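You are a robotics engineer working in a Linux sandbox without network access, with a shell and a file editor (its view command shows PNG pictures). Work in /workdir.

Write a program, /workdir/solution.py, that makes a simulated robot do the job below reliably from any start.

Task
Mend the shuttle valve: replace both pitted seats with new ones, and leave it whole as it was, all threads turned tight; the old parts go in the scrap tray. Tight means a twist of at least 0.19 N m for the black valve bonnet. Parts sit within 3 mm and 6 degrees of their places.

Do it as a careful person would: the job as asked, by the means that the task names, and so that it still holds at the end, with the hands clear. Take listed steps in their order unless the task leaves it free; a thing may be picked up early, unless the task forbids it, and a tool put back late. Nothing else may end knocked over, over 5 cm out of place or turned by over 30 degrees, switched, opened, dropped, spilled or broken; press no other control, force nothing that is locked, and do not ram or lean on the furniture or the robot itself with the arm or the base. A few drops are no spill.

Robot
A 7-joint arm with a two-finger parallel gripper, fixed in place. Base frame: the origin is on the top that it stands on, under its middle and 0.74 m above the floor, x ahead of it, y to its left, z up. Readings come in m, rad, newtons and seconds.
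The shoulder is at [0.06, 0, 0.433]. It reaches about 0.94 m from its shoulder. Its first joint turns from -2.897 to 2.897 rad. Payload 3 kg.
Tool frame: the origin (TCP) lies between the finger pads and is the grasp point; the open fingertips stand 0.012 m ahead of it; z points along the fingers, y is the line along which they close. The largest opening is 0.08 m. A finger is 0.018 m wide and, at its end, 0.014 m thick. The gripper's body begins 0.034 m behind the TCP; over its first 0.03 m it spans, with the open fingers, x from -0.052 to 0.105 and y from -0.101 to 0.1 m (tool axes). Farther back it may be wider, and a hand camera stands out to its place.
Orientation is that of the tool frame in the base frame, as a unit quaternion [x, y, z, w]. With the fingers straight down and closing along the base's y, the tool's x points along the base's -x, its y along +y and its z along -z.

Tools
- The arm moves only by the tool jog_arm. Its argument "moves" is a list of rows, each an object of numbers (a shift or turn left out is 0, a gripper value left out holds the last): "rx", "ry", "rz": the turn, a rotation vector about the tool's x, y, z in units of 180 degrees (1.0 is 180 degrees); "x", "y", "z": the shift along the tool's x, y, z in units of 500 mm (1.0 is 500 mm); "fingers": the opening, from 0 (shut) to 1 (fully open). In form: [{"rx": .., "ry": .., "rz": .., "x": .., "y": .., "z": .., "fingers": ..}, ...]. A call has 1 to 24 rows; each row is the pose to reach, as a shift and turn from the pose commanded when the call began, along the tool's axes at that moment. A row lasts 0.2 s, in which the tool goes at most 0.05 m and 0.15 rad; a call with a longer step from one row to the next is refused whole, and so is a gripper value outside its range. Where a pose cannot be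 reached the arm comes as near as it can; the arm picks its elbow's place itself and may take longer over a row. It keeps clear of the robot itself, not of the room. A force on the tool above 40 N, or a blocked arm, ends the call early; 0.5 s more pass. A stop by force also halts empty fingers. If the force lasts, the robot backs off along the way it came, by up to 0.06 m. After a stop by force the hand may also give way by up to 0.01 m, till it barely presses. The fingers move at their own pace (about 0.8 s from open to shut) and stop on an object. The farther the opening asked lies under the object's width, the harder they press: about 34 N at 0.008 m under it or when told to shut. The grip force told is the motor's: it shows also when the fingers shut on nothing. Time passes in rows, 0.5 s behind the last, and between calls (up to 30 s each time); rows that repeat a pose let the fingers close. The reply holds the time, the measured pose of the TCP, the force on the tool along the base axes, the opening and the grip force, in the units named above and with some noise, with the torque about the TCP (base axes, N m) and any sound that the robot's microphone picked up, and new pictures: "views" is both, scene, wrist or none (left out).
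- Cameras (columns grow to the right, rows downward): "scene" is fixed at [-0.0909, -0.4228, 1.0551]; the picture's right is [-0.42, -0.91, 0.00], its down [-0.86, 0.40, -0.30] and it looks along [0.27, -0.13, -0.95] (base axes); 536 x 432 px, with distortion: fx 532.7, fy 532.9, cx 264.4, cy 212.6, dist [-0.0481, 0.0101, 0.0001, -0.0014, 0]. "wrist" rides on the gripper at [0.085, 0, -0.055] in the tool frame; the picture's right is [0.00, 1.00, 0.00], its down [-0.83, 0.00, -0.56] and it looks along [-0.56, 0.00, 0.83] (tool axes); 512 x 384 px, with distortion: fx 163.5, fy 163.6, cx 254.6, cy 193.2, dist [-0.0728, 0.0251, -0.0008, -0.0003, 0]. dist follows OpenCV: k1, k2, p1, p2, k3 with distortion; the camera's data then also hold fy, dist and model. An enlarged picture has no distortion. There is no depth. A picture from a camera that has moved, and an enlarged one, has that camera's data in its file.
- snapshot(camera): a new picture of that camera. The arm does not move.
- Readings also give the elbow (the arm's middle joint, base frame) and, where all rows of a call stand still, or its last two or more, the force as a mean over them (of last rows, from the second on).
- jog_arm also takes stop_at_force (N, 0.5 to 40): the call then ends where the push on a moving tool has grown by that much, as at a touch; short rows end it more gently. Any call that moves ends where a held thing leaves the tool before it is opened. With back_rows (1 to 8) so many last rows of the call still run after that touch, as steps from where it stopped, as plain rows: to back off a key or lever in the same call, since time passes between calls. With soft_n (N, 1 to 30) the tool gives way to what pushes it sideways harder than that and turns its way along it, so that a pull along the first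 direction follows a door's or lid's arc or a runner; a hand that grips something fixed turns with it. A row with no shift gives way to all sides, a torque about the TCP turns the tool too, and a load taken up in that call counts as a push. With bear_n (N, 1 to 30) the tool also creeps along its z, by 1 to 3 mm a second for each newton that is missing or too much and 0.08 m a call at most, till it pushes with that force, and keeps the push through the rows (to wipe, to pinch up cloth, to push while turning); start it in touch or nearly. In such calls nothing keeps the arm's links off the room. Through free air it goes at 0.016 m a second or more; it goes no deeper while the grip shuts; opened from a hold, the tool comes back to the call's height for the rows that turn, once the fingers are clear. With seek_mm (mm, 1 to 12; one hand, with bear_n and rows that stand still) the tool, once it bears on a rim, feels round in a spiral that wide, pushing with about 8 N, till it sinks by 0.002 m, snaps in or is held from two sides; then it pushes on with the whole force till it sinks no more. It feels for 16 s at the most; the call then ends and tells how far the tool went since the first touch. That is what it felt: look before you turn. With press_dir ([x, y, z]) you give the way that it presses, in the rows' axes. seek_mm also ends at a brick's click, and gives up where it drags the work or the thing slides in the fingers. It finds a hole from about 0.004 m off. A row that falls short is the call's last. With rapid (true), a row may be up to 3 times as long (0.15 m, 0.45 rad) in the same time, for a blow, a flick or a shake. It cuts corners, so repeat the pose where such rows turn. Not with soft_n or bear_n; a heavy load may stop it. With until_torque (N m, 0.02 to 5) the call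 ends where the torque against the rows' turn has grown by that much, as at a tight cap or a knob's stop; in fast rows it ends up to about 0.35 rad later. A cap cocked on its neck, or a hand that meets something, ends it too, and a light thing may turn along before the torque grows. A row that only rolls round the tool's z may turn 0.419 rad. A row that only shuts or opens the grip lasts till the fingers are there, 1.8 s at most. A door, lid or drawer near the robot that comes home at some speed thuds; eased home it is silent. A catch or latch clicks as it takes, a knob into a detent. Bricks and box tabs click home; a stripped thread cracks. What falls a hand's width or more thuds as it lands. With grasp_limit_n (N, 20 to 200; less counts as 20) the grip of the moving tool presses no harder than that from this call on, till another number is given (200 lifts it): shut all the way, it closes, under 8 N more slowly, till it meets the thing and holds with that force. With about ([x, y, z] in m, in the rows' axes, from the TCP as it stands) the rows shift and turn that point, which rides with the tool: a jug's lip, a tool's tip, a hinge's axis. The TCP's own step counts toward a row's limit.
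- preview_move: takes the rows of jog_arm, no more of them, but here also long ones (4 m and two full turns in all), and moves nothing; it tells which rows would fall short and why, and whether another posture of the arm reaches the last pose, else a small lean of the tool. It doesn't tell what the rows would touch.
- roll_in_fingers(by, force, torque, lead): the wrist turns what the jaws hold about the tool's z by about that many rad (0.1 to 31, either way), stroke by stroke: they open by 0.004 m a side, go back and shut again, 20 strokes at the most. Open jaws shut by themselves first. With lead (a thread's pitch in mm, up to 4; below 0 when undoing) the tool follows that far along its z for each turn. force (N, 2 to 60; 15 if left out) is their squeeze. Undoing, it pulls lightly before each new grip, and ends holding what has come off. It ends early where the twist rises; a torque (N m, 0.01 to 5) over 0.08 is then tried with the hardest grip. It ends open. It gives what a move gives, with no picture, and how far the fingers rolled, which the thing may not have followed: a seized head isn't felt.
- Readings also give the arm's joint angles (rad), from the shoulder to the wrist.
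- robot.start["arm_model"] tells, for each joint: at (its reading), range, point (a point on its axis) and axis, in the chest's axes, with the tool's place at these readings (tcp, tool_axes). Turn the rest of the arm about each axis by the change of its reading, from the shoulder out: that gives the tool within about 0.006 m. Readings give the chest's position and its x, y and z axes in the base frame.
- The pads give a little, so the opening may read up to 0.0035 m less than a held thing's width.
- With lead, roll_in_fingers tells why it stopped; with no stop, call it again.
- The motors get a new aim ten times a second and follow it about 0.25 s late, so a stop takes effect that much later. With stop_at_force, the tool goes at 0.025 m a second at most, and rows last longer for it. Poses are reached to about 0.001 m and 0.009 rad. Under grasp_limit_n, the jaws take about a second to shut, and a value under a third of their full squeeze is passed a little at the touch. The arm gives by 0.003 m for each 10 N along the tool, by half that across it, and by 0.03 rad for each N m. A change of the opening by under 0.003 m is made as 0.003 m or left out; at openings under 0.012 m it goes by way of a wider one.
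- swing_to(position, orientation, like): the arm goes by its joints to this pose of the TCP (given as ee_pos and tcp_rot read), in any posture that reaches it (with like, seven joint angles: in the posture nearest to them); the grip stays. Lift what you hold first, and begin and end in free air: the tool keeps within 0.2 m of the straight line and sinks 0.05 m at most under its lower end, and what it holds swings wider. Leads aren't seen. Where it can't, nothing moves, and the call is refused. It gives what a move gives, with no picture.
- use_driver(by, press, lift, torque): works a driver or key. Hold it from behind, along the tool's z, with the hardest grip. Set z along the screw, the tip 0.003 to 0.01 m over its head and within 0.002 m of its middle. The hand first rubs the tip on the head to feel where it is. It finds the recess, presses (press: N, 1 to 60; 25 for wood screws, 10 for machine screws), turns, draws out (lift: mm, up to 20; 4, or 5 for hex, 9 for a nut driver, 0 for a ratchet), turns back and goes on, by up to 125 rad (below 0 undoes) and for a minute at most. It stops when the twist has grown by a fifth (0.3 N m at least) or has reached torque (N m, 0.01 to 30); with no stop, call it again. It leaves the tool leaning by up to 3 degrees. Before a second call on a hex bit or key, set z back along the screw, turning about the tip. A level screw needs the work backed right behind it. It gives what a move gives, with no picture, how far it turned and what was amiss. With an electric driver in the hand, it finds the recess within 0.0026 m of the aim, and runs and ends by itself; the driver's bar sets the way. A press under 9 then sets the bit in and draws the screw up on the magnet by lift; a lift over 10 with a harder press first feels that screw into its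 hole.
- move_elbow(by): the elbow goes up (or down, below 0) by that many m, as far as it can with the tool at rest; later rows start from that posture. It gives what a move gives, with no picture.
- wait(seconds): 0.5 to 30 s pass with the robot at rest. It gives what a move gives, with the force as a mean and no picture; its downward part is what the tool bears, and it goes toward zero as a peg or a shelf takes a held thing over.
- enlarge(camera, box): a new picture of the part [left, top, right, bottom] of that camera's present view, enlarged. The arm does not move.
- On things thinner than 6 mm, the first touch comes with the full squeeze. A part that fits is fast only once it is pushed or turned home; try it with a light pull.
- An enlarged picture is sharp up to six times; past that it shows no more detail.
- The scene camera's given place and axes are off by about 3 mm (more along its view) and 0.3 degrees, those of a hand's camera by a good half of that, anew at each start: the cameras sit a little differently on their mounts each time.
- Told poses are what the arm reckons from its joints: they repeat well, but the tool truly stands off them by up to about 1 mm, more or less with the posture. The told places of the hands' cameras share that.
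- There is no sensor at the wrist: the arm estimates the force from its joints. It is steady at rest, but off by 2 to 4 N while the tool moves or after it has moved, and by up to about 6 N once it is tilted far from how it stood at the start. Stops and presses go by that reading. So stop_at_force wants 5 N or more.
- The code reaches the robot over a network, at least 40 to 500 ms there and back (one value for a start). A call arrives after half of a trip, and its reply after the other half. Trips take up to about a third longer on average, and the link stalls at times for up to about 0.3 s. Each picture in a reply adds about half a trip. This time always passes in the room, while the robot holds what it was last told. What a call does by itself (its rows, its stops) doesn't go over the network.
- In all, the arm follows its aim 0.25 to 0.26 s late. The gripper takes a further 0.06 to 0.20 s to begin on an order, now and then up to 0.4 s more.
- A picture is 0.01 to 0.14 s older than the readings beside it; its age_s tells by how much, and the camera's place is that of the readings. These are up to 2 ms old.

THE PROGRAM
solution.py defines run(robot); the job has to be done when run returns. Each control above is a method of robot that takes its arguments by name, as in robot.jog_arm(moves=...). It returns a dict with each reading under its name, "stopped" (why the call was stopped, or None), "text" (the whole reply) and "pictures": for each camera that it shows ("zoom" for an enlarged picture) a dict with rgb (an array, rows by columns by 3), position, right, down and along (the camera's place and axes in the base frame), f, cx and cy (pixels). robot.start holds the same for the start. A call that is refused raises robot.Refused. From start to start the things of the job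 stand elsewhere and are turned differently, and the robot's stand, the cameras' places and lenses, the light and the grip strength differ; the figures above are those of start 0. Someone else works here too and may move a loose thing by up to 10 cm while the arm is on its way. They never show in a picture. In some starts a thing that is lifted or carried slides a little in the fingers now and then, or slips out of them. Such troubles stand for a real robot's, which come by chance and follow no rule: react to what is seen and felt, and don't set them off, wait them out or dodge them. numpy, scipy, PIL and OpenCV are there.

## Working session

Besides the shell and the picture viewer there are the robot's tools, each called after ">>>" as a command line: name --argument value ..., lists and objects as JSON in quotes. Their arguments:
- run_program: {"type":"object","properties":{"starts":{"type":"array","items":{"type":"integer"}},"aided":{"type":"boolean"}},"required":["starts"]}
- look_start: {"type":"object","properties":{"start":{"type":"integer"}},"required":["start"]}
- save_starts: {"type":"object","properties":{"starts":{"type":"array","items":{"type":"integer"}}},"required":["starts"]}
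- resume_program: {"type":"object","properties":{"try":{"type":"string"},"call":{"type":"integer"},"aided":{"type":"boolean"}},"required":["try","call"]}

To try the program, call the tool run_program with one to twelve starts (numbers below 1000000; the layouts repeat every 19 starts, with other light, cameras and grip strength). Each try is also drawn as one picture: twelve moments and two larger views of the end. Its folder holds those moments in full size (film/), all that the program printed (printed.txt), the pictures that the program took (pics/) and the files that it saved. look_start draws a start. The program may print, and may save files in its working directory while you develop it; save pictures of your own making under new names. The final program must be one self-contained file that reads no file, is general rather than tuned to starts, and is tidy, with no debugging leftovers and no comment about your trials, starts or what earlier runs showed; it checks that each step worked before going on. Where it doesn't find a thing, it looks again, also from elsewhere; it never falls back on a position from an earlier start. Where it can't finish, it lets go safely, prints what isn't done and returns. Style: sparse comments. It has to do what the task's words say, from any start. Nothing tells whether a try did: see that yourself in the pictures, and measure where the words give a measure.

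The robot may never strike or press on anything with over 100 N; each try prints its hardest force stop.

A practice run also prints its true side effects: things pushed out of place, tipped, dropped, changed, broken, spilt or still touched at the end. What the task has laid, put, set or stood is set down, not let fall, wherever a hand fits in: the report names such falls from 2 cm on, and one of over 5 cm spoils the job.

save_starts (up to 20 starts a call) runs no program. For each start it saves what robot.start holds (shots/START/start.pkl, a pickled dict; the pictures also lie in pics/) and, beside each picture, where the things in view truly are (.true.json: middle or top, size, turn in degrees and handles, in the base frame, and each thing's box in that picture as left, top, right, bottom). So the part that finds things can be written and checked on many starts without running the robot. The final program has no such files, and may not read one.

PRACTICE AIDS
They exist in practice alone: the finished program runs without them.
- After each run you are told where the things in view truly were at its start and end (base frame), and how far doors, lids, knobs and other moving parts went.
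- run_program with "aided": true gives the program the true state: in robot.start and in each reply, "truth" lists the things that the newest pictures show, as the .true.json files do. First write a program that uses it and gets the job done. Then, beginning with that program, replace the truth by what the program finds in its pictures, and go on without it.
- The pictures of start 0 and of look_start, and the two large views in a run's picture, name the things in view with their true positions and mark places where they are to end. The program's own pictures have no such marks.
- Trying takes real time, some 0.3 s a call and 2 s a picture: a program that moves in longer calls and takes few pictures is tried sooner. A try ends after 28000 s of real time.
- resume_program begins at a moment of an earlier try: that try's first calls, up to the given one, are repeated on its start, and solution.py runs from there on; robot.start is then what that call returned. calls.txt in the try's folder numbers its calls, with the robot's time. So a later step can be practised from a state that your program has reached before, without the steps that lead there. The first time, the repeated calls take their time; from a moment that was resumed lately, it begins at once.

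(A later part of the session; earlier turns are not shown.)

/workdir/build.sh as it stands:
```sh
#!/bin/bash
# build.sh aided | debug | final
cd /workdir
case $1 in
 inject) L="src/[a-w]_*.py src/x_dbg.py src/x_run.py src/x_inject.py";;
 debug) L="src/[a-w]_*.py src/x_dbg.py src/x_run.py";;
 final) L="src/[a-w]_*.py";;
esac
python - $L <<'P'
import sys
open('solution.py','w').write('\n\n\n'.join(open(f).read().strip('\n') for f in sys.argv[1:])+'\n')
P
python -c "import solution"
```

```bash
cd /workdir; cat src/g_bench.py
```

```text
class Thing:
    """A loose part: its pose if that is known, the place where it was last, and those where it was sought."""

    def __init__(self, name, part, colour):
        self.name, self.part, self.colour = name, part, colour
        self.pose = self.last = None
        self.sought = []


def colour_name(picture, pose):
    def colour(points):
        pixels = picture.rgb[silhouette(picture, points, 0)]
        return np.median(pixels, 0) + 8 if len(pixels) else np.ones(3)

    red, green, blue = colour(pose.outline())
    if pose.part is BONNET:
        cap = colour(pose.world(np.vstack([ring(0.008, 0.085), ring(0.008, 0.093)])))
        return "black and red" if cap[0] > 1.5 * max(cap[1], red) else "other"
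    return "brown" if green > 1.3 * blue else "grey" if red < 1.4 * green else "other"


def postures(part, point):
    """The part on that point in each way that it may stand, lean or lie."""
    rings = [(0, 6), (90, 30)] if part is BONNET else [(0, 1), (25, 8), (48, 14), (70, 18), (90, 12)]
    whole = {0: math.pi / 3, 90: math.tau if part is BONNET else math.pi}
    return [resting(part, point, whole.get(tilt, math.tau) * i / count, math.radians(tilt))
            for tilt, count in rings for i in range(count)]


class Bench:
    """What is known of the things on the bench, and the looks that keep it true."""

    def __init__(self, arm, eyes):
        self.arm, self.eyes = arm, eyes
        self.bonnet = Thing("bonnet", BONNET, "black and red")
        self.shuttle = Thing("shuttle", SHUTTLE, "brown")
        self.old = [Thing(f"old {level} seat", SEAT, "brown") for level in ("lower", "upper")]
        self.new = [Thing(f"new {level} seat", SEAT, "grey") for level in ("lower", "upper")]
        self.things = [self.bonnet, self.shuttle, *self.old, *self.new]
        self.body = self.neck = self.holder = self.tray = None
        self.ground, self.doubted = [np.zeros(3)], set()
        scene = eyes.scene
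        self.centre = scene.position - scene.axes[2] * scene.position[2] / scene.axes[2, 2]

    def note(self, thing, pose):
        thing.pose = pose
        self.arm.room.pop(thing.name, None)
        if pose is not None:
            thing.last = pose.base
            self.arm.room[thing.name] = Solid.post(pose.middle, apart(pose.outline(), pose.middle).max(), pose.peak)

    def note_fixture(self, name, pose):
        for i, (corners, _, top) in enumerate(pose.part.prisms):
            self.arm.room[name, i] = Solid.box(pose.foot, pose.yaw, *np.sort(corners, 0)[[0, -1]].T, top)
        return pose

    def note_valve(self, body):
        self.body, self.neck = self.note_fixture("valve", body), Pose(NECK, body.at(BODY_TOP), body.axes)
        self.arm.room["ports"] = Solid.box(body.foot, body.yaw, (-0.061, 0.061), (-0.012, 0.012), 0.048)
        self.arm.room["neck"] = Solid.post(body.foot, NECK.radius, self.neck.peak)

    def note_tray(self, pose):
        carried = [thing for thing in self.things if self.tray and thing.pose and self.in_tray(thing.pose)]
        for thing in carried:
            turn = rot_z(math.remainder(pose.yaw - self.tray.yaw, math.pi))
            self.note(thing, thing.pose.moved(pose.foot - self.tray.foot, turn, self.tray.foot))
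        self.tray = self.note_fixture("tray", pose)

    def stacked(self, point):
        """The names of the loose things that stand in line with that point."""
        return [thing.name for thing in self.things if thing.pose and apart(thing.pose.middle, point) < 0.006]

    def in_tray(self, pose):
        return (np.abs(self.tray.local(pose.middle)) < (0.062, 0.042, 0.025)).all()

    def screens(self, pose):
        """What may hide a part at that pose."""
        poses = [self.body, self.neck, self.holder, self.tray] + [thing.pose for thing in self.things]
        near = [p for p in poses if p and apart(p.foot, pose.foot) < 0.13
                and not (p.part is pose.part and (p.part.radius > 0.025 or np.linalg.norm(p.middle - pose.middle) < 0.015))]
        return near + [self.eyes.fingers()] + ([self.arm.held] if self.arm.load else [])

    def settle(self, picture, pose, reach):
        """The pose that fits best near this one, turned about the upright."""
        step = min(0.0025 / apart(pose.outline(), pose.middle).max(), 0.11)
        turns = span(0.45 if pose.part is BONNET or pose.askew else 0.2 * bool(pose.part.prisms), step)
        freedoms = ANY_WAY if pose.askew else ON_LEVEL
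        return match(picture, [pose.turned(a) for a in turns], reach, freedoms, self.screens(pose))

    def sight(self, pose, reach=0.004):
        """Look at a part that should be near that pose; gives its pose or None."""
        found = self.settle(self.eyes.zoom(pose.middle, pose.part.size + reach + 0.006), pose, reach)
        return found if found.sure else None

    def look_at_load(self):
        """Measure how the held part sits in the fingers; it may have slid or tipped."""
        arm = self.arm
        pose, (x, y, z) = arm.held.moved(-0.005 * UP), arm.axes.T
        picture = self.eyes.zoom(pose.middle, pose.part.size + 0.015)
        freedoms = shifting(0.001 * x, 0.0004 * y, 0.002 * z) + turning(0.03 * y, 0.005 * x, 0.005 * z)
        for reach, turns in ((0.016, span(0.4, 0.1)), (0.003, span(0.06, 0.03))):
            guesses = [pose.moved(0.0, Rotation.from_rotvec(a * y).as_matrix(), pose.middle) for a in turns]
            pose = match(picture, guesses, reach, freedoms, [self.eyes.fingers()], ways=(x, z))
        if pose.sure:
            arm.hold(pose)

    def is_bare(self, point):
        picture = self.eyes.zoom(point, 0.045)
        disc = silhouette(picture, point + ring(0.032, 0), 0) & ~silhouette(picture, self.arm.held.outline(), 10)
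        return (picture.contrast(2.0)[disc] > 0.1).mean() < 0.01

    def free_spots(self):
        """Roomy points of the bench between the things that stand on it, the handiest first."""
        hull = ConvexHull(np.array(self.ground)[:, :2]).equations
        points = grid(span(0.9, 0.01), span(0.9, 0.01), [0.0])
        points = points[(points[:, :2] @ hull[:, :2].T + hull[:, 2]).max(1) < 0]
        free = np.min([solid.distance(points + 0.003 * UP) for name, solid in self.arm.room.items() if name != "bench"], 0)
        radius = apart(points, self.arm.kin.shoulder)
        merit = np.minimum(free, 0.13) - 0.1 * apart(points, self.body.foot) - np.abs(radius - np.clip(radius, 0.4, 0.62)) / 2
        spots = []
        for point in points[np.argsort(-merit)][free[np.argsort(-merit)] > 0.045]:
            if len(spots) < 8 and all(apart(point, spot) > 0.04 for spot in spots):
                spots.append(point)
        return spots

    def overviews(self, near, height=0.34):
        """Wide pictures from over that point, and then from elsewhere."""
        arm = self.arm
        plans = [(near, 0, 0, height), (near, 0, 1.5, height), (near, 0, -1.5, height)] if near is not None else []
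        plans += [(self.centre, aside, turn, 0.4) for turn in (0, 1.2, -1.2) for aside in (-0.25, 0.25)]
        for point, aside, turn, z in plans:
            azimuth, radius = arm.kin.azimuth(point) + aside, np.clip(apart(point, arm.kin.shoulder), 0.4, 0.62)
            place = flat(arm.kin.shoulder, z) + radius * rot_z(azimuth)[:, 0]
            ways = arm.stances(lambda axes: [place], arm.shape(), [azimuth + math.pi + turn], (0.45, 0.3, 0.15, 0))
            if ways:
                arm.travel(place, ways[0][1])
                yield self.eyes.overview()

    def find_fixture(self, name, part, marks, near, views=()):
        views = list(views)
        for view in self.overviews(near):
            views.append(view)
            for score, place, yaw in likely_places(views, marks, self.centre, 2):
                seen = self.sight(Pose(part, place, rot_z(yaw)), 0.02) if score > 0.4 else None
                if seen:
                    return seen
        raise Trouble(f"the {name} is not to be seen")

    def find_tray(self):
        self.note_tray(self.sight(self.tray, 0.015) or self.find_fixture("tray", TRAY, TRAY_MARKS, self.tray.foot))

    def survey(self):
        arm, eyes = self.arm, self.eyes
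        views, calibrated = [Overview(eyes.scene, np.zeros(eyes.scene.rgb.shape[:2], bool))], False
        arm.room["leaflet"] = Solid.level(LEAFLET_TOP[1] + 0.005)
        for view in self.overviews(None):
            views.append(view)
            calibrated = calibrated or eyes.calibrate()
            if len(views) > 2:
                support, place, yaw = fit_leaflet(views, likely_places(views, LEAFLET_MARKS, self.centre, 6))
                if support > 0.32 and calibrated:
                    break
        if support > 0.25:
            face = (*unit(np.array([0, -LEAFLET_TOP[1], LEAFLET_TOP[0]])), 0.005)
            arm.room["leaflet"] = Solid.box(place, yaw, (-LEAFLET_HALF - 0.005, LEAFLET_HALF + 0.005),
                                            (-0.005, LEAFLET_DEPTH + 0.005), LEAFLET_TOP[1], [face])
        else:
            raise Trouble("the leaflet that stands in the arm's way is not to be made out")
        valve, tray = (likely_places(views, marks, self.centre, 1)[0][1] for marks in (VALVE_MARKS, TRAY_MARKS))
        self.note(self.bonnet, Pose(BONNET, flat(valve, BODY_TOP)))
        self.note_valve(self.find_fixture("valve", BODY, VALVE_MARKS, valve, views))
        self.note(self.bonnet, Pose(BONNET, self.neck.foot, self.body.axes))
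        for thing, z in ((self.old[0], LOWER_SEAT_FOOT), (self.shuttle, SHUTTLE_FOOT), (self.old[1], UPPER_SEAT_FOOT)):
            self.note(thing, Pose(thing.part, flat(self.neck.foot, z)))
        holder = Pose(HOLDER, self.body.world(HOLDER_PLACE), self.body.axes)
        self.holder = self.note_fixture("holder", self.sight(holder, 0.02) or holder)
        self.note_tray(self.find_fixture("tray", TRAY, TRAY_MARKS, tray, views))
        for seat in self.new:
            seat.last = self.holder.foot
            self.search(seat)
            seat.sought.clear()
        self.ground += [self.body.foot, self.holder.foot, self.tray.foot, *(seat.last for seat in self.new)]

    def candidates(self, view, thing):
        """Points where the thing may rest, the likeliest first."""
        room, camera = self.arm.room, view.picture.position
        points, strength = view.spots(0.012)
        rays = points[:, None] + np.linspace(0, 1, 40)[:, None] * (camera - points)[:, None]
        masked = np.any([room[name].distance(rays).min(1) < 0.012 for name in ("leaflet", "stand")], 0)
        masked |= apart(points, self.arm.kin.shoulder) > 0.92
        known = np.min([solid.distance(rays).min(1) for name, solid in room.items() if name != "bench"], 0) < 0.006
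        cost = apart(points, thing.last) + 0.3 * known - np.minimum(strength, 0.15)
        cost += 0.2 * sum(apart(points, point) < 0.03 for point in thing.sought)
        found = [flat(points[i]) for i in np.argsort(cost) if not masked[i]][:14]
        on_valve = [flat(self.neck.foot, z) for z in (LOWER_SEAT_FOOT, UPPER_SEAT_FOOT)]
        if apart(thing.last, self.neck.foot) < 0.1:
            return on_valve[:1] + found[:3] + on_valve[1:] + found[3:]
        return found + on_valve[:1]

    def identify(self, thing, point, reach):
        """Look whether the thing rests near that point in any posture; gives its likeliest pose or None."""
        part = thing.part

        def taken(points):
            twins = [other.pose.middle for other in self.things if other.pose and other.part is part]
            return sum((np.linalg.norm(points - middle, axis=-1) < 0.01 for middle in twins),
                       buried(points, [self.body, self.holder, self.tray], 0.003)) > 0

        guesses = postures(part, point)
        picture = self.eyes.zoom(guesses[0].middle, reach + 0.6 * part.height + 0.004)
        pose = match(picture, guesses, reach, ANY_WAY, self.screens(guesses[0]), keep=8, taken=taken)
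        if pose.tilt > math.pi / 2 and part is not BONNET:
            pose = pose.flipped()
        if not pose.askew:
            pose = resting(part, pose.base, pose.yaw)
        pose = self.landed(self.settle(picture, self.landed(pose, picture), 0.004), picture)
        free = not taken(np.vstack([pose.middle, pose.outline()])).any()
        return pose if free and pose.support > 0.3 and colour_name(picture, pose) == thing.colour else None

    def landed(self, pose, picture):
        """The pose, moved along the line of sight onto the bench or the tray's floor if it is that low."""
        ray, level = pose.middle - picture.position, TRAY_FLOOR * self.in_tray(pose)
        return pose.moved(ray * (level - pose.base[2]) / ray[2]) if pose.base[2] < level + 0.005 else pose

    def search(self, thing):
        """Find a thing whose place is not known: first from high up, then from close by."""
        arm = self.arm
        arm.fingers(FULL_OPEN)
        for view in self.overviews(thing.last):
            poses = []
            for point in self.candidates(view, thing):
                pose = self.identify(thing, point, 0.05 if thing.part is BONNET or point[2] > 0 else 0.02)
                poses += [pose] if pose else []
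                if pose and pose.support > 0.45:
                    break
            for pose in sorted(poses, key=lambda pose: -pose.support)[:2]:
                thing.sought.append(pose.middle)
                hover = flat(pose.middle, max(pose.peak + 0.08, 0.13))
                for _, stance in arm.stances(lambda axes: [hover], arm.shape(), leans=(0, 0.3, 0.6))[:1]:
                    arm.travel(hover, stance)
                    pose = self.identify(thing, pose.base, 0.012)
                if pose and pose.sure:
                    return self.note(thing, pose)
        raise Trouble(f"the {thing.name} is not to be seen")

    def doubt(self, point):
        self.doubted |= {thing for thing in self.things if thing.pose and apart(thing.pose.middle, point) < 0.12}

    def covered(self, thing):
        return any(other.pose.peak > thing.pose.peak for other in self.things if other.name in self.stacked(thing.pose.middle))

    def review(self):
        """Find the things that are lost, and look again at those in doubt, as far as they show."""
        while True:
            for thing in self.things:
                if not thing.pose:
                    self.search(thing)
                    self.doubted.discard(thing)
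            exposed = [thing for thing in self.things if thing in self.doubted and not self.covered(thing)]
            if not exposed:
                return self.doubted.clear()
            next(self.overviews(exposed[0].last))
            for thing in exposed:
                if apart(thing.last, exposed[0].last) < 0.1:
                    self.doubted.remove(thing)
                    self.note(thing, self.sight(thing.pose, 0.006) and thing.pose)
```

```bash
cd /workdir; cat src/h_job.py src/x_dbg.py src/x_run.py
```

```text
# Where a part goes: the place of its foot, the height of the rim that it passes, what shows the line to it,
# and how far it settles by its own weight.
Socket = collections.namedtuple("Socket", "foot rim guide drop", defaults=[0.0])


# A planned grasp: the part's pose and the grip on it, the stance, the fingertips' lowest height and their opening.
Grasp = collections.namedtuple("Grasp", "pose grip stance floor opening")


def grip_point(pose, grip, axes, floor):
    """Where the TCP goes for that grip, the fingertips clear of the floor and the palm clear of the part."""
    reach = TIP * abs(axes[2, 2]) + 0.009 * abs(axes[2, 0])
    point = pose.at(grip.height if pose.askew else grip.height + reach - TIP)
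    point = flat(point, max(point[2], floor + reach + 0.0015))
    return point + axes[:, 2] * min(((pose.outline() - point) @ axes[:, 2]).min() + 0.03, 0)


def above(point, floor):
    """The point, raised till what rests on that floor hangs clear of the things about."""
    return point + max(CARRY_HEIGHT - floor, 0.065) * UP


class Hand:
    """Picks, carries and sets down."""

    def __init__(self, arm, bench):
        self.arm, self.bench, self.holding = arm, bench, None

    def best_grasp(self, thing, options, lifts=(0.0,)):
        """The best grasp among the options (pose, grip, yaw, leans), as low and as wide open as there is room for."""
        for lift, play in [(0.0, 0.02)] + [(lift, 0.008) for lift in lifts]:
            found = []
            for pose, grip, yaw, leans in options:
                across, floor = rot_z(yaw)[:, 1], pose.base[2] + lift
                width = np.ptp(pose.outline() @ across) if pose.askew else grip.width

                def points(axes):
                    point = grip_point(pose, grip, axes, floor)
                    return [point, above(point, floor)]

                for cost, stance in self.arm.stances(points, hand_shape(width + play), [yaw], leans, [thing.name])[:1]:
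                    found.append((cost + 20 * abs(leans[0]) * (not pose.askew), Grasp(pose, grip, stance, floor, width + play)))
            if found:
                return min(found, key=lambda item: item[0])[1]
        return None

    def upright_grasp(self, thing, grip):
        yaws = thing.pose.yaw + YAWS[::6] if thing.part is BONNET else YAWS
        options = ([(thing.pose, grip, yaw, leans) for yaw in yaws] for leans in ((0,), (-0.15, 0.15, 0.3), (0.45, -0.3, 0.6)))
        return next(filter(None, (self.best_grasp(thing, option, (0.0, 0.008)) for option in options)), None)

    def raising_grasp(self, thing, pose):
        """A grasp with the hand leaning along a fallen part, so that it can turn the part upright."""
        ends = (pose, pose.flipped()) if pose.tilt > 1.3 and pose.part is not BONNET else (pose,)
        options = [(end, RAISING_GRIPS[pose.part], end.yaw + math.pi, min(end.tilt, 0.74) - np.array([0, 0.06, 0.12]))
                   for end in ends]
        return self.best_grasp(thing, options)

    def clearing_grasp(self, thing):
        """Any grasp of a fallen part: by its flanks or its ends, and askew if need be, as the jaws square it up."""
        pose, part = thing.pose, thing.part
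        grips = [(Grip(RAISING_GRIPS[part].width, part.height / 2), side) for side in (0, math.pi)]
        if pose.tilt > 1.3 and part is not BONNET:
            grips += [(Grip(part.height, part.height / 2), side) for side in (-math.pi / 2, math.pi / 2)]
        lifts = np.array([0, 0.35, 0.65, 0.95]) * min(part.radius, 0.012)
        for skews, leans in itertools.product(((0,), (-0.25, 0.25), (-0.5, 0.5)), ((0, 0.2, -0.2), (0.4, -0.36, 0.6, 0.75))):
            options = [(pose, grip, pose.yaw + side + skew, leans) for grip, side in grips for skew in skews]
            grasp = self.best_grasp(thing, options, lifts)
            if grasp:
                return grasp
        return None

    def any_grasp(self, thing, grip):
        return self.clearing_grasp(thing) if thing.pose.askew else self.upright_grasp(thing, grip)

    def pick(self, thing, grasp):
        """Grip the thing and lift it; tells whether it was there to be gripped."""
        arm, bench = self.arm, self.bench
        if not grasp:
            raise Trouble(f"the hand cannot get at the {thing.name}")
        pose, grip, stance, floor, opening = grasp
        hover, top = above(grip_point(pose, grip, stance.axes, floor), floor), pose.peak
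        arm.fingers(max(opening, grip.width + 0.02))
        arm.travel(hover, stance)
        pose = bench.sight(pose, 0.015)
        if pose:
            arm.glide(flat(grip_point(pose, grip, stance.axes, floor), top + 0.03))
            pose = bench.sight(pose)
        if pose:
            axes = stance.turned(wrap(pose.yaw - grasp.pose.yaw) * (pose.askew or thing.part is BONNET)).axes
            point = grip_point(pose, grip, axes, floor)
            arm.opening = opening
            arm.glide(flat(point, top + 0.02), axes)
            goal = arm.aim + flat(point - arm.position, point[2] - arm.aim[2])
            if arm.feel(goal, step=0.003) or arm.position[2] < goal[2] + 0.002:
                arm.fingers(0.0)
                if arm.grips(grip.width):
                    self.lift(thing, pose.turned(math.remainder(arm.yaw - pose.yaw, math.pi / 2) * pose.askew))
                    return True
                arm.fingers(opening)
        arm.glide(flat(arm.aim, hover[2]))
        bench.note(thing, None)
        return False

    def lift(self, thing, pose):
        arm = self.arm
        across = arm.axes[:, 1]
        pose = pose.flipped() if pose.axis @ arm.axes[:, 2] > 0 and pose.part is not BONNET else pose
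        arm.hold(pose.moved(across * (across @ (arm.position - pose.middle))))
        self.holding = thing
        self.bench.note(thing, None)
        clear = above(arm.aim, pose.base[2])
        if not arm.feel(arm.aim + 0.015 * UP, force=12):
            raise Trouble(f"the {thing.name} is stuck")
        arm.glide(clear, step=0.012)

    def hand_place(self, point, axes):
        """Where the TCP is when the load, held with these axes, rests on that point."""
        return point - self.arm.load.moved(0.0, axes).base

    def ways_to_put(self, point, leans, **options):
        def points(axes):
            place = self.hand_place(point, axes)
            return [place, above(place, point[2])]

        return self.arm.stances(points, hand_shape(self.arm.width + 0.014), leans=leans, **options)

    def upright_lean(self):
        x, _, z = self.arm.load.axis
        lean = math.atan2(x, -z)
        return lean if abs(lean) > 0.015 else 0.0

    def carry(self, point, stance):
        self.arm.travel(above(self.hand_place(point, stance.axes), point[2]), stance)

    def bottom(self):
        held = self.arm.held
        return held.foot if held.tilt < 0.06 else held.base

    def lower(self, point, rim, slack=0.004, seek=False):
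        """Bring the load down past the rim's height onto that point; tells whether it got there."""
        arm = self.arm
        arm.glide(arm.aim + flat(point, rim + 0.008) - self.bottom(), step=0.012)
        goal = arm.aim + point - self.bottom()
        if arm.feel(goal + 0.0025 * UP, step=0.002):
            arm.move(goal - 0.0003 * UP, step=0.0007, stop_at_force=6)
        elif seek and point[2] + 0.002 < self.bottom()[2] < rim + 0.002:
            arm.seek()
        return self.bottom()[2] < point[2] + slack

    def let_go(self, thing, point):
        """Open, rise, and look whether the thing rests on that point."""
        arm, held = self.arm, self.arm.held
        pose = resting(thing.part, point, held.yaw, math.pi / 2 if held.lying else 0.0)
        arm.load, thing.last = None, point
        arm.fingers(arm.width + 0.014)
        arm.glide(flat(arm.aim, max(pose.peak + 0.035, arm.aim[2] + 0.02)), step=0.012)
        self.bench.note(thing, self.bench.sight(pose, 0.012 if held.askew else 0.008))
        arm.glide(above(flat(arm.aim, pose.peak), point[2]))

    def ways_aside(self, thing, point):
        """Stances that stand the load on that point or, failing that, lay it there ready for raising."""
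        upright = math.pi / 2 if abs(self.arm.load.axis[1]) > 0.7 else self.upright_lean()
        if abs(upright) < 0.39:
            return self.ways_to_put(point, [upright])
        if thing.part is SEAT and abs(upright) < 0.98:
            leans = [math.copysign(lean, upright) for lean in (0.39, 0.33, 0.27) if abs(upright) - lean < 0.62]
            return self.ways_to_put(point, leans)
        level = np.clip(upright - math.copysign(math.pi / 2, upright), -0.36, 0.7)

        def handy(stance):
            lying = resting(thing.part, point, self.arm.load.moved(0.0, stance.axes).yaw, math.pi / 2)
            return self.raising_grasp(thing, lying)

        return itertools.islice((way for way in self.ways_to_put(point, [level]) if handy(way[1])), 1)

    def set_aside(self, thing):
        """Put the held thing on a free spot of the bench."""
        for point in self.bench.free_spots():
            for _, stance in itertools.islice(self.ways_aside(thing, point), 1):
                self.carry(point, stance)
                if self.bench.is_bare(point):
                    self.bench.look_at_load()
                    if self.lower(point, 0.012, 0.0025):
                        return self.let_go(thing, point)
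                    self.arm.glide(above(self.arm.aim, self.bottom()[2]))
        raise Trouble(f"there is no free place for the {thing.name}")

    def insert(self, thing, socket):
        """Put the held thing upright into or onto its socket."""
        arm, bench = self.arm, self.bench
        foot, misses = socket.foot, 0
        for _ in range(6):
            ways = self.ways_to_put(foot, [self.upright_lean()], ignore=bench.stacked(foot))
            if not ways:
                raise Trouble(f"the {thing.name} cannot be brought to its place")
            self.carry(foot, ways[4 * misses % len(ways)][1])
            arm.glide(arm.aim + flat(foot, socket.rim + 0.03) - arm.held.foot)
            bench.look_at_load()
            if arm.held.tilt < 0.035:
                seen = bench.sight(socket.guide, 0.006)
                if seen and self.lower(flat(seen.foot, foot[2] + socket.drop), socket.rim, seek=True):
                    return self.let_go(thing, flat(seen.foot, foot[2]))
                misses += 1
            arm.glide(above(arm.aim, self.bottom()[2]), step=0.012)
        raise Trouble(f"the {thing.name} would not go into its place")

    def tray_spot(self):
        """The handiest free point of the tray's floor, in the tray's frame, and the stance for it."""
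        tray, shoulder, options = self.bench.tray, self.arm.kin.shoulder, []
        taken = [thing.pose.middle for thing in self.bench.things if thing.pose]
        spots = [p for p in grid(span(0.048, 0.012), span(0.028, 0.014), [TRAY_FLOOR, TRAY_FLOOR + 0.012])
                 if apart(taken, tray.world(p)).min() > 0.028]

        def awkwardness(spot):
            radius = apart(tray.world(spot), shoulder)
            return abs(radius - np.clip(radius, 0.4, 0.65)) + 0.5 * abs(spot[1]) + abs(abs(spot[0]) - 0.03) / 4 + 50 * spot[2]

        for spot in sorted(spots, key=awkwardness):
            found = self.ways_to_put(tray.world(spot), (0, 0.15, -0.15, 0.3, 0.45, 0.6, 0.75), yaws=tray.yaw + YAWS[::3])
            if options and spot[2] > options[0][1][2]:
                break
            options += [(cost, spot, stance) for cost, stance in found[:1]]
            if len(options) > 5 or (options and options[-1][0] < 2):
                break
        if not options:
            raise Trouble("there is no room in the tray")
        return min(options, key=lambda option: option[0])[1:]

    def discard(self, thing):
        """Set the held thing down in the tray."""
        bench = self.bench
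        for _ in range(5):
            (spot, stance), planned = self.tray_spot(), bench.tray
            self.carry(planned.world(spot), stance)
            here = self.arm.aim
            bench.look_at_load()
            bench.find_tray()
            if apart(bench.tray.outline(), planned.outline()).max() < 0.006 and np.allclose(here, self.arm.aim):
                point = bench.tray.world(spot)
                if self.lower(point, bench.tray.peak):
                    return self.let_go(thing, flat(point, TRAY_FLOOR))
                self.arm.glide(above(self.arm.aim, self.bottom()[2]))
        raise Trouble(f"the {thing.name} cannot be put in the tray")

    def withdraw(self):
        """Put down what is held, open the fingers and lift the hand clear."""
        arm = self.arm
        with contextlib.suppress(Trouble):
            if arm.load and arm.feel(above(arm.aim, self.bottom()[2]), force=12):
                self.set_aside(self.holding)
        with contextlib.suppress(Trouble):
            if arm.load:
                arm.move(arm.aim - self.bottom()[2] * UP, step=0.002, stop_at_force=6)
        arm.load = None
        with contextlib.suppress(Trouble):
            if arm.opening < arm.gap - 0.002:
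                arm.fingers(min(arm.gap + 0.014, FULL_OPEN), grasp_limit_n=200)
            arm.feel(flat(arm.aim, max(arm.aim[2], 0.2)), force=12)


class Spanner:
    """Turns the bonnet by its flats, stroke by stroke."""

    def __init__(self, arm, bench):
        self.arm, self.bench = arm, bench

    def reach(self, side):
        """Lower the open fingers round the flats, at that end of a stroke; tells whether the bonnet was there."""
        arm, bench = self.arm, self.bench
        pose = bench.bonnet.pose
        point = pose.at(BONNET_HEX.height)
        middle = arm.stance(lambda axes: [point, point + 0.08 * UP], hand_shape(0.056), yaws=pose.yaw + YAWS[::6],
                            turns=(0, -1.3, 1.3), ignore=bench.stacked(point))
        stance = middle.turned(side * STROKE / 2)
        arm.fingers(0.056)
        arm.travel(pose.top + 0.06 * UP, stance)
        for reach in (0.012, 0.004):
            pose = bench.sight(pose, reach)
            bench.note(bench.bonnet, pose)
            if not pose:
                return False
            arm.glide(pose.top + 0.025 * UP, stance.turned(math.remainder(pose.yaw - stance.yaw, math.pi / 3)).axes)
        if not arm.feel(pose.at(BONNET_HEX.height), step=0.003):
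            raise Trouble("the fingers do not pass the bonnet")
        return True

    def turn(self, angle, follow):
        arm = self.arm
        arm.glide(arm.aim + follow * angle / math.tau * PITCH * UP, rot_z(angle) @ arm.aim_axes)

    def grip(self, after_turning=0.0, **options):
        arm = self.arm
        turns = np.linspace(0, after_turning, 7) if after_turning else []
        path = [(arm.aim, rot_z(turn) @ arm.aim_axes, 0.054) for turn in (*turns, after_turning)]
        if not arm.play(path + [(*path[-1][:2], 0.0)], **options) or not arm.grips(BONNET_HEX.width):
            raise Trouble("the fingers do not hold the bonnet")

    def unscrew(self):
        """Turn the bonnet till it comes away at a light pull; gives its pose in the fingers."""
        arm = self.arm
        self.grip()
        for count in range(STROKES + 9):
            self.turn(STROKE, count < STROKES)
            if count >= STROKES:
                rest = arm.aim
                if arm.move(rest + 0.008 * UP, step=0.001, stop_at_force=10):
                    return Pose(BONNET, arm.position - BONNET_HEX.height * UP, rot_z(arm.yaw))
                arm.glide(rest)
            self.grip(-STROKE)
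        raise Trouble("the bonnet does not come off")

    def screw_down(self):
        """Turn till the flats wedge the jaws apart, which takes well over the twist asked."""
        arm = self.arm
        self.grip(grasp_limit_n=20)
        flats = arm.gap
        strokes = min((self.bench.bonnet.pose.foot[2] - BODY_TOP) / PITCH * math.tau / STROKE, STROKES)
        for count in range(STROKES + 9):
            pieces = 1 if count < strokes - 2 else 14
            for _ in range(pieces):
                self.turn(-STROKE / pieces, count < strokes)
                if arm.gap > flats + 0.0012:
                    return
            self.grip(STROKE)
        raise Trouble("the bonnet does not get tight")


# A goal: what it is, a test whether it is met, and a step towards it.
Goal = collections.namedtuple("Goal", "words met step")


class Job:
    def __init__(self, robot):
        self.arm = Arm(robot)
        self.bench = Bench(self.arm, Eyes(robot, self.arm))
        self.hand, self.spanner = Hand(self.arm, self.bench), Spanner(self.arm, self.bench)
        self.task, self.tight = "finding the things", False

    def achieve(self, goals):
        """Work at the first goal that is not met, finding lost things again, till all are met."""
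        bench, troubles = self.bench, collections.Counter()
        for _ in range(12 * len(goals)):
            try:
                bench.review()
                goal = next((goal for goal in goals if not goal.met()), None)
                if not goal:
                    return
                self.task = goal.words
                goal.step()
            except Lost as lost:
                self.hand.holding.last = flat(lost.where)
                self.hand.withdraw()
                bench.doubt(lost.where)
            except Trouble:
                troubles[self.task] += 1
                if troubles[self.task] > 2:
                    raise
                self.hand.withdraw()
                bench.doubt(bench.neck.foot)
        raise Trouble("the parts do not stay in their places")

    def off_valve(self, thing):
        return apart(thing.pose.middle, self.bench.neck.foot) > 0.09

    def on_valve(self, thing, z):
        return not thing.pose.askew and np.linalg.norm(thing.pose.foot - flat(self.bench.neck.foot, z)) < 0.004

    def clear_away(self, thing, grip):
        if self.hand.pick(thing, self.hand.any_grasp(thing, grip)):
            self.hand.set_aside(thing)

    def bonnet_off(self):
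        bench, bonnet = self.bench, self.bench.bonnet

        def step():
            if apart(bonnet.pose.middle, bench.neck.foot) > 0.015 or bonnet.pose.askew:
                self.clear_away(bonnet, BONNET_HEX)
            elif self.spanner.reach(-1):
                bench.note_valve(bench.body.moved(flat(bonnet.pose.foot - bench.body.foot)))
                self.hand.lift(bonnet, self.spanner.unscrew())
                self.hand.set_aside(bonnet)

        return Goal("taking the bonnet off", lambda: self.off_valve(bonnet), step)

    def shuttle_out(self):
        shuttle, holder = self.bench.shuttle, self.bench.holder

        def step():
            if shuttle.pose.askew:
                self.clear_away(shuttle, SHUTTLE_PIN)
            elif self.hand.pick(shuttle, self.hand.upright_grasp(shuttle, SHUTTLE_PIN)):
                self.hand.insert(shuttle, Socket(holder.at(HOLDER_FLOOR), holder.peak, holder))

        return Goal("taking the shuttle out", lambda: self.off_valve(shuttle), step)

    def scrapped(self, seat):
        def step():
            in_neck = seat.pose.base[2] < self.bench.neck.peak and apart(seat.pose.middle, self.bench.neck.foot) < 0.006
            if self.hand.pick(seat, self.hand.any_grasp(seat, SEAT_TOP if in_neck else SEAT_MIDDLE)):
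                self.hand.discard(seat)

        return Goal(f"putting the {seat.name} in the tray", lambda: self.bench.in_tray(seat.pose), step)

    def fitted(self, thing, grip, z, under=None):
        hand, neck = self.hand, self.bench.neck

        def step():
            raising = thing.pose.askew and hand.raising_grasp(thing, thing.pose)
            direct = not thing.pose.askew or (raising and thing.part is not SEAT)
            if not hand.pick(thing, raising or hand.any_grasp(thing, grip)):
                return
            base = under.pose if under else neck
            if not direct:
                hand.set_aside(thing)
            elif thing.part is BONNET:
                hand.insert(thing, Socket(flat(neck.foot, z), base.peak, neck, drop=0.002))
            else:
                hand.insert(thing, Socket(flat(neck.foot, z), base.peak, base))

        return Goal(f"fitting the {thing.name}", lambda: self.on_valve(thing, z), step)

    def tightened(self):
        arm, bench = self.arm, self.bench

        def step():
            if not self.spanner.reach(1):
                return
            loose = bench.bonnet.pose
            self.spanner.screw_down()
            shut = Pose(BONNET, flat(loose.foot, BODY_TOP), rot_z(arm.yaw))
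            arm.fingers(0.056, grasp_limit_n=200)
            arm.glide(arm.aim + 0.055 * UP)
            bench.note(bench.bonnet, bench.sight(shut))
            self.tight = bench.bonnet.pose is not None and bench.bonnet.pose.foot[2] < BODY_TOP + 0.002
            arm.glide(arm.aim + 0.05 * UP)

        return Goal("turning the bonnet tight", lambda: self.tight, step)

    def mend(self):
        bench = self.bench
        bench.survey()
        (old_lower, old_upper), (lower, upper) = bench.old, bench.new
        self.achieve([self.bonnet_off(), self.scrapped(old_upper), self.shuttle_out(), self.scrapped(old_lower)])
        self.achieve([self.fitted(lower, SEAT_TOP, LOWER_SEAT_FOOT),
                      self.fitted(bench.shuttle, SHUTTLE_PIN, SHUTTLE_FOOT, lower),
                      self.fitted(upper, SEAT_MIDDLE, UPPER_SEAT_FOOT, bench.shuttle),
                      self.fitted(bench.bonnet, BONNET_HEX, LOOSE_BONNET_FOOT, upper)])
        self.achieve([self.tightened()])
        bench.doubt(bench.tray.foot)
        self.achieve([self.scrapped(old_upper), self.scrapped(old_lower)])


def run(robot):
    job = Job(robot)
    try:
        job.mend()
        print("The valve is mended.")
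    except (Trouble, robot.Refused) as trouble:
        print(f"Not done, from {job.task} on: {trouble}.")
        with contextlib.suppress(robot.Refused):
            job.hand.withdraw()
import pickle
_LOG=open('trace.txt','w')
def say(*a): print(*a,file=_LOG,flush=True)
class Spy:
    def __init__(s, robot):
        s._r = robot; s.start = robot.start; s.Refused = robot.Refused; s.log = []; s.tag=''; s.last=robot.start; s.n=0
        s.things = robot.start.get('truth')
    def __getattr__(s, name):
        def f(**kw):
            try: r = getattr(s._r, name)(**kw)
            except s.Refused as e:
                say('   REFUSED', name, e); raise
            s.n+=1
            if r.get('truth') is not None and r.get('pictures'): s.things = r['truth']
            if 'ee_pos' in r:
                s.last=r
                extra=[l[:110] for l in r['text'].split('\n') if not l.startswith(('time_s','ee_pos','tcp_rot','force:','moment:','finger_gap','grasp_force','joint angles','elbow','chest','joints allow','mean','stopped','stops so far'))]
                say('  #%d'%s.n,name[:5],'t',r['time_s'],r['ee_pos'],'F',r['force'],'Mz',r['moment'][2],'g',r['finger_gap'],'q',np.round(r['joint angles'],2).tolist(),(r['stopped'] or '')[:60],extra or '')
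            for k,p in (r.get('pictures') or {}).items():
                p=dict(p); p['rgb']=cv2.imencode('.png',p['rgb'])[1]
                s.log.append(dict(n=s.n,tag=s.tag,cam=kw.get('camera',k),zoom=k=='zoom',pic=p,truth=r.get('truth'),reading={a:s.last[a] for a in('ee_pos','tcp_rot','finger_gap','joint angles','time_s')}))
            return r
        return f
    def save(s): pickle.dump(s.log,open('log.pkl','wb'))
_NAMES={id(v):k for k,v in list(globals().items()) if isinstance(v,Part)}
_match=match; _SPY=[]
def match(picture,guesses,reach,freedoms,screens=(),**k):
    r=_match(picture,guesses,reach,freedoms,screens,**k); g=guesses[len(guesses)//2]
    m=silhouette(picture,r.outline(),0); c=picture.rgb[m].T+8
    say('     match',_NAMES.get(id(g.part)),'sup %.2f'%r.support,'foot',(r.foot*1e3).round(1).tolist(),'d',((r.middle-g.middle)*1e3).round(1).tolist(),'tilt %.1f yaw %.1f'%(math.degrees(r.tilt),math.degrees(r.yaw)),'g/b %.2f'%(np.median(c[1]/c[2]) if m.any() else 0),'ANY' if len(guesses)>30 else '')
    if _SPY and _SPY[0].log: _SPY[0].log[-1].setdefault('fits',[]).append(dict(part=_NAMES.get(id(g.part)),foot=r.foot,axes=r.axes,support=r.support,guess=(g.foot,g.axes),cam=picture.position,cam_axes=picture.axes,pts=r.edges(picture,screens).points,screens=[(_NAMES.get(id(s.part)),s.foot,s.axes) for s in screens],n=len(guesses),reach=reach))
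    return r
def _wrap(cls,name,loud=False):
    f=getattr(cls,name)
    def g(self,*a,**k):
        say('==',name,*[getattr(x,'name','') for x in a])
        try:
            r=f(self,*a,**k)
            if name in('is_bare','calibrate'): say('   ->',r)
            if name=='search' and _SPY[0].last['time_s']>100: p=a[0].pose; print('found',a[0].name,(p.middle*1e3).round().tolist(),'tilt',round(math.degrees(p.tilt)),'#',_SPY[0].n)
            return r
        except Trouble as e:
            if not getattr(e,'told',0): say('!!',name,e); print('!!',name,*[getattr(x,'name','') for x in a][:1],e,'#',_SPY[0].n); e.told=1
            raise
    setattr(cls,name,g)
for _n in 'pick insert let_go lower discard set_aside withdraw'.split(): _wrap(Hand,_n)
for _n in 'reach unscrew screw_down'.split(): _wrap(Spanner,_n)
for _n in 'survey search doubt find_fixture is_bare'.split(): _wrap(Bench,_n)
_wrap(Eyes,'calibrate')
_fl=fit_leaflet
def fit_leaflet(v,g):
    r=_fl(v,g); say('   leaflet %.2f'%r[0],r[1].round(3),round(math.degrees(r[2]))); return r
_run=run
def run(robot):
    robot=Spy(robot); _SPY[:]=[robot]
    try: _run(robot)
    finally: robot.save()
```

```bash
cd /workdir; export OMP_NUM_THREADS=1 OPENBLAS_NUM_THREADS=1; ./build.sh debug; wc -l solution.py; cat tr.sh; df -h . | tail -1; du -sh runs
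```

```text
1703 solution.py
#!/bin/bash
# tr.sh RUN [first call] [last call]
awk -v a=${2:-0} -v b=${3:-99999} '{ if ($1 ~ /^#[0-9]+$/) n=substr($1,2)+0; if (n>=a && n<=b) print }' runs/$1*/trace.txt | { [ -n "$Q" ] && cat || sed -E 's/ q \[[^]]*\]//'; } | sed -E 's/\[.(zoom|pictures|true|truth|stops so).*$//; s/, /,/g; s/ Mz [-0-9.]+//; s/ t [0-9.]+ / /; s/^ +/ /' | cut -c1-${W:-150}
/dev/vda        252G  4.5G   77G   6% /
3.1G	runs
```

>>> run_program --starts '[9,10]' --aided true

```text
start 9: the program ran to its end; ended at 532 s after 330 calls; force stops 0; side effects: none; picture: runs/024_start9/film.png
truly, at the start (base frame, m): new seat middle [0.381, 0.327, 0.011], turned -176.0 degrees; new seat middle [0.682, 0.424, 0.011], turned -125.0 degrees; black valve bonnet middle [0.392, 0.117, 0.099], turned -135.0 degrees; red bonnet cap middle [0.392, 0.117, 0.139], turned -135.0 degrees; scrap tray top [0.825, 0.298, 0.004], turned -143.0 degrees
truly, at the end (base frame, m): black valve bonnet middle [0.392, 0.117, 0.099], turned -30.0 degrees; red bonnet cap middle [0.392, 0.117, 0.139], turned -30.0 degrees; pitted seat middle [0.82, 0.272, 0.015], turned -49.0 degrees; pitted seat middle [0.785, 0.267, 0.015], turned 152.0 degrees; scrap tray top [0.825, 0.298, 0.004], turned -143.0 degrees; shuttle valve leaflet middle [0.653, -0.063, 0.133], turned -132.0 degrees; scrap tray middle [0.825, 0.298, 0.014], turned -143.0 degrees
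The valve is mended.

start 10: the program ran to its end; ended at 625 s after 329 calls; force stops 0; side effects: none; picture: runs/024_start10/film.png
truly, at the start (base frame, m): new seat middle [0.269, -0.248, 0.011], turned 151.0 degrees; new seat middle [0.049, -0.535, 0.011], turned -91.0 degrees; black valve bonnet middle [0.145, -0.69, 0.099], turned -90.0 degrees; red bonnet cap middle [0.145, -0.69, 0.139], turned -90.0 degrees; scrap tray top [0.014, -0.369, 0.004], turned -48.0 degrees; scrap tray middle [0.014, -0.369, 0.014], turned -48.0 degrees
truly, at the end (base frame, m): black valve bonnet middle [0.145, -0.69, 0.099], turned 20.0 degrees; red bonnet cap middle [0.145, -0.69, 0.139], turned 20.0 degrees; pitted seat middle [0.008, -0.407, 0.015], turned 22.0 degrees; pitted seat middle [0.029, -0.388, 0.015], turned -98.0 degrees; scrap tray top [0.014, -0.369, 0.004], turned -48.0 degrees; scrap tray middle [0.014, -0.369, 0.014], turned -48.0 degrees
The valve is mended.
```

>>> run_program --starts '[11,12,13,14,15,16,17,18]' --aided true

```text
start 11: the program ran to its end; ended at 577 s after 355 calls; force stops 0; side effects: none; picture: runs/025_start11/film.png
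truly, at the start (base frame, m): new seat middle [0.221, 0.702, 0.011], turned -95.0 degrees; new seat middle [0.252, 0.52, 0.011], turned -175.0 degrees; black valve bonnet middle [0.145, 0.31, 0.099], turned -90.0 degrees; red bonnet cap middle [0.145, 0.31, 0.139], turned -90.0 degrees
truly, at the end (base frame, m): black valve bonnet middle [0.145, 0.31, 0.099], turned 50.0 degrees; red bonnet cap middle [0.145, 0.31, 0.139], turned 50.0 degrees; pitted seat middle [0.051, 0.583, 0.015], turned -172.0 degrees; pitted seat middle [-0.01, 0.587, 0.015], turned -104.0 degrees; scrap tray top [0.014, 0.585, 0.004], turned 177.0 degrees; scrap tray middle [0.014, 0.585, 0.014], turned 177.0 degrees; shuttle valve leaflet middle [0.406, 0.563, 0.133], turned -94.0 degrees
found new upper seat [165.0, 690.0, 11.0] tilt 0 # 231
The valve is mended.

start 12: the program ran to its end; ended at 779 s after 368 calls; force stops 0; side effects: none; picture: runs/025_start12/film.png
truly, at the start (base frame, m): new seat middle [0.087, -0.573, 0.011], turned 55.0 degrees; new seat middle [0.19, -0.36, 0.011], turned -102.0 degrees; black valve bonnet middle [0.145, -0.69, 0.099], turned -90.0 degrees; red bonnet cap middle [0.145, -0.69, 0.139], turned -90.0 degrees; scrap tray top [0.273, -0.154, 0.004], turned -74.0 degrees
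truly, at the end (base frame, m): black valve bonnet middle [0.145, -0.69, 0.099], turned 20.0 degrees; red bonnet cap middle [0.145, -0.69, 0.139], turned 20.0 degrees; pitted seat middle [0.3, -0.146, 0.015], turned 34.0 degrees; pitted seat middle [0.288, -0.2, 0.016], turned 16.0 degrees; scrap tray top [0.273, -0.154, 0.004], turned -74.0 degrees; scrap tray middle [0.273, -0.154, 0.014], turned -74.0 degrees
!! discard old upper seat a part slipped out of the fingers # 96
found old upper seat [193.0, -594.0, 12.0] tilt 90 # 105
The valve is mended.

start 13: the program ran to its end; ended at 859 s after 483 calls; force stops 1, the hardest at 40 N; side effects: none; picture: runs/025_start13/film.png
truly, at the start (base frame, m): new seat middle [0.323, -0.552, 0.011], turned 151.0 degrees; new seat middle [0.323, -0.366, 0.011], turned 147.0 degrees; black valve bonnet middle [0.152, -0.286, 0.099], turned 135.0 degrees; red bonnet cap middle [0.152, -0.286, 0.139], turned 135.0 degrees; scrap tray top [0.4, -0.725, 0.004], turned 159.0 degrees
truly, at the end (base frame, m): black valve bonnet middle [0.152, -0.286, 0.099], turned -100.0 degrees; red bonnet cap middle [0.152, -0.286, 0.139], turned -100.0 degrees; pitted seat middle [0.387, -0.69, 0.015], turned -46.0 degrees; pitted seat middle [0.377, -0.717, 0.015], turned 114.0 degrees; scrap tray top [0.4, -0.725, 0.004], turned 159.0 degrees; scrap tray middle [0.4, -0.725, 0.014], turned 159.0 degrees; shuttle valve leaflet middle [0.0, -0.58, 0.133], turned 154.0 degrees
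!! unscrew the fingers do not hold the bonnet # 82
found bonnet [152.0, -286.0, 106.0] tilt 0 # 104
!! set_aside bonnet there is no free place for the bonnet # 155
!! set_aside bonnet there is no free place for the bonnet # 165
found bonnet [370.0, -600.0, 46.0] tilt 0 # 184
The valve is mended.

start 14: the program ran to its end; ended at 573 s after 343 calls; force stops 0; side effects: none; picture: runs/025_start14/film.png
truly, at the start (base frame, m): new seat middle [0.184, -0.65, 0.011], turned 109.0 degrees; new seat middle [0.042, -0.531, 0.011], turned -123.0 degrees; black valve bonnet middle [0.308, -0.668, 0.099], turned -45.0 degrees; red bonnet cap middle [0.308, -0.668, 0.139], turned -45.0 degrees; scrap tray top [0.219, -0.418, 0.004], turned 83.0 degrees; shuttle valve leaflet middle [0.497, -0.287, 0.133], turned -52.0 degrees; scrap tray middle [0.219, -0.418, 0.014], turned 83.0 degrees
truly, at the end (base frame, m): black valve bonnet middle [0.308, -0.668, 0.099], turned 60.0 degrees; red bonnet cap middle [0.308, -0.668, 0.139], turned 60.0 degrees; pitted seat middle [0.221, -0.396, 0.015], turned -13.0 degrees; pitted seat middle [0.215, -0.444, 0.015], turned -51.0 degrees; scrap tray top [0.219, -0.418, 0.004], turned 83.0 degrees; scrap tray middle [0.219, -0.418, 0.014], turned 83.0 degrees; shuttle valve leaflet middle [0.497, -0.287, 0.133], turned -52.0 degrees
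!! pick new lower seat a part slipped out of the fingers # 166
found new lower seat [192.0, -681.0, 11.0] tilt 0 # 175
The valve is mended.

start 15: the program ran to its end; ended at 628 s after 330 calls; force stops 0; side effects: none; picture: runs/025_start15/film.png
truly, at the start (base frame, m): new seat middle [0.295, 0.168, 0.011], turned -159.0 degrees; new seat middle [0.273, 0.227, 0.011], turned 29.0 degrees; black valve bonnet middle [0.527, 0.449, 0.099], turned 45.0 degrees; red bonnet cap middle [0.527, 0.449, 0.139], turned 45.0 degrees; scrap tray top [0.501, 0.192, 0.004], turned 111.0 degrees; scrap tray middle [0.501, 0.192, 0.014], turned 111.0 degrees
truly, at the end (base frame, m): black valve bonnet middle [0.527, 0.449, 0.099], turned 150.0 degrees; red bonnet cap middle [0.527, 0.449, 0.139], turned 150.0 degrees; pitted seat middle [0.515, 0.157, 0.015], turned 46.0 degrees; pitted seat middle [0.493, 0.214, 0.015], turned 36.0 degrees; scrap tray top [0.501, 0.192, 0.004], turned 111.0 degrees; scrap tray middle [0.501, 0.192, 0.014], turned 111.0 degrees
The valve is mended.

start 16: the program ran to its end; ended at 576 s after 323 calls; force stops 0; side effects: none; picture: runs/025_start16/film.png
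truly, at the start (base frame, m): new seat middle [0.125, 0.788, 0.011], turned -47.0 degrees; new seat middle [0.18, 0.487, 0.011], turned -22.0 degrees; black valve bonnet middle [0.145, 0.36, 0.099], turned -90.0 degrees; red bonnet cap middle [0.145, 0.36, 0.139], turned -90.0 degrees; scrap tray top [0.298, 0.634, 0.004], turned -174.0 degrees
truly, at the end (base frame, m): black valve bonnet middle [0.145, 0.36, 0.099], turned 20.0 degrees; red bonnet cap middle [0.145, 0.36, 0.139], turned 20.0 degrees; pitted seat middle [0.29, 0.605, 0.015], turned -155.0 degrees; pitted seat middle [0.275, 0.632, 0.015], turned -103.0 degrees; scrap tray top [0.298, 0.634, 0.004], turned -174.0 degrees; scrap tray middle [0.298, 0.634, 0.014], turned -174.0 degrees; shuttle valve leaflet middle [0.57, 0.492, 0.133], turned -93.0 degrees
The valve is mended.

start 17: the program ran to its end; ended at 539 s after 321 calls; force stops 0; side effects: none; picture: runs/025_start17/film.png
truly, at the start (base frame, m): new seat middle [0.182, -0.468, 0.011], turned -46.0 degrees; new seat middle [0.109, -0.263, 0.011], turned -24.0 degrees; black valve bonnet middle [0.145, -0.69, 0.099], turned -90.0 degrees; red bonnet cap middle [0.145, -0.69, 0.139], turned -90.0 degrees; scrap tray top [0.21, -0.304, 0.004], turned -89.0 degrees
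truly, at the end (base frame, m): black valve bonnet middle [0.145, -0.69, 0.099], turned 20.0 degrees; red bonnet cap middle [0.145, -0.69, 0.139], turned 20.0 degrees; pitted seat middle [0.238, -0.329, 0.015], turned -108.0 degrees; pitted seat middle [0.21, -0.33, 0.015], turned -79.0 degrees; scrap tray top [0.21, -0.304, 0.004], turned -89.0 degrees; scrap tray middle [0.21, -0.304, 0.014], turned -89.0 degrees; shuttle valve leaflet middle [0.462, -0.602, 0.133], turned -87.0 degrees
The valve is mended.

start 18: the program ran to its end; ended at 1969 s after 1212 calls; force stops 0; side effects: none; picture: runs/025_start18/film.png
truly, at the start (base frame, m): new seat middle [0.4, 0.52, 0.011], turned 32.0 degrees; new seat middle [0.197, 0.761, 0.011], turned 106.0 degrees; black valve bonnet middle [0.195, 0.36, 0.099], turned -90.0 degrees; red bonnet cap middle [0.195, 0.36, 0.139], turned -90.0 degrees; scrap tray top [0.058, 0.604, 0.004], turned 139.0 degrees
truly, at the end (base frame, m): new seat middle [0.194, 0.36, 0.069], turned 62.0 degrees; brass shuttle middle [0.194, 0.36, 0.087], turned -110.0 degrees; new seat middle [0.194, 0.36, 0.104], turned 96.0 degrees; black valve bonnet middle [0.11, 0.38, 0.019], turned 113.0 degrees; red bonnet cap middle [0.146, 0.398, 0.018], turned 113.0 degrees; pitted seat middle [0.086, 0.581, 0.015], turned -142.0 degrees; pitted seat middle [0.031, 0.628, 0.015], turned -60.0 degrees; scrap tray top [0.058, 0.604, 0.004], turned 139.0 degrees; scrap tray middle [0.058, 0.604, 0.014], turned 139.0 degrees
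!! pick bonnet a part slipped out of the fingers # 231
found bonnet [116.0, 377.0, 22.0] tilt 88 # 241
found bonnet [116.0, 377.0, 21.0] tilt 89 # 263
found bonnet [116.0, 376.0, 21.0] tilt 89 # 285
found bonnet [116.0, 377.0, 21.0] tilt 89 # 307
found bonnet [115.0, 376.0, 21.0] tilt 88 # 329
found bonnet [115.0, 377.0, 21.0] tilt 88 # 351
found bonnet [115.0, 377.0, 21.0] tilt 89 # 374
found bonnet [115.0, 377.0, 21.0] tilt 88 # 396
found bonnet [115.0, 378.0, 21.0] tilt 89 # 419
found bonnet [115.0, 378.0, 21.0] tilt 89 # 441
found bonnet [115.0, 378.0, 21.0] tilt 88 # 463
found bonnet [115.0, 378.0, 21.0] tilt 88 # 485
found bonnet [114.0, 378.0, 21.0] tilt 88 # 508
found bonnet [115.0, 378.0, 21.0] tilt 88 # 530
found bonnet [114.0, 378.0, 21.0] tilt 89 # 552
found bonnet [114.0, 379.0, 21.0] tilt 89 # 575
found bonnet [114.0, 378.0, 21.0] tilt 88 # 597
found bonnet [113.0, 379.0, 21.0] tilt 89 # 619
found bonnet [113.0, 380.0, 21.0] tilt 89 # 642
found bonnet [113.0, 380.0, 21.0] tilt 89 # 664
found bonnet [113.0, 380.0, 21.0] tilt 89 # 686
found bonnet [113.0, 380.0, 20.0] tilt 90 # 708
found bonnet [113.0, 380.0, 20.0] tilt 89 # 731
found bonnet [113.0, 380.0, 20.0] tilt 89 # 754
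found bonnet [112.0, 380.0, 21.0] tilt 89 # 777
found bonnet [112.0, 381.0, 21.0] tilt 89 # 800
found bonnet [112.0, 380.0, 21.0] tilt 89 # 822
found bonnet [112.0, 381.0, 21.0] tilt 89 # 845
found bonnet [112.0, 380.0, 21.0] tilt 89 # 867
found bonnet [112.0, 380.0, 21.0] tilt 89 # 889
found bonnet [112.0, 380.0, 21.0] tilt 89 # 912
found bonnet [112.0, 379.0, 21.0] tilt 89 # 934
found bonnet [112.0, 380.0, 21.0] tilt 89 # 956
found bonnet [112.0, 381.0, 20.0] tilt 89 # 978
found bonnet [112.0, 381.0, 20.0] tilt 89 # 1001
found bonnet [112.0, 381.0, 20.0] tilt 90 # 1023
found bonnet [112.0, 380.0, 20.0] tilt 89 # 1045
found bonnet [112.0, 380.0, 20.0] tilt 90 # 1068
found bonnet [112.0, 381.0, 20.0] tilt 90 # 1090
found bonnet [112.0, 380.0, 21.0] tilt 89 # 1112
found bonnet [112.0, 379.0, 21.0] tilt 89 # 1134
found bonnet [112.0, 379.0, 21.0] tilt 89 # 1156
found bonnet [112.0, 379.0, 21.0] tilt 89 # 1178
found bonnet [112.0, 379.0, 20.0] tilt 89 # 1200
Not done, from fitting the bonnet on: the parts do not stay in their places.
```

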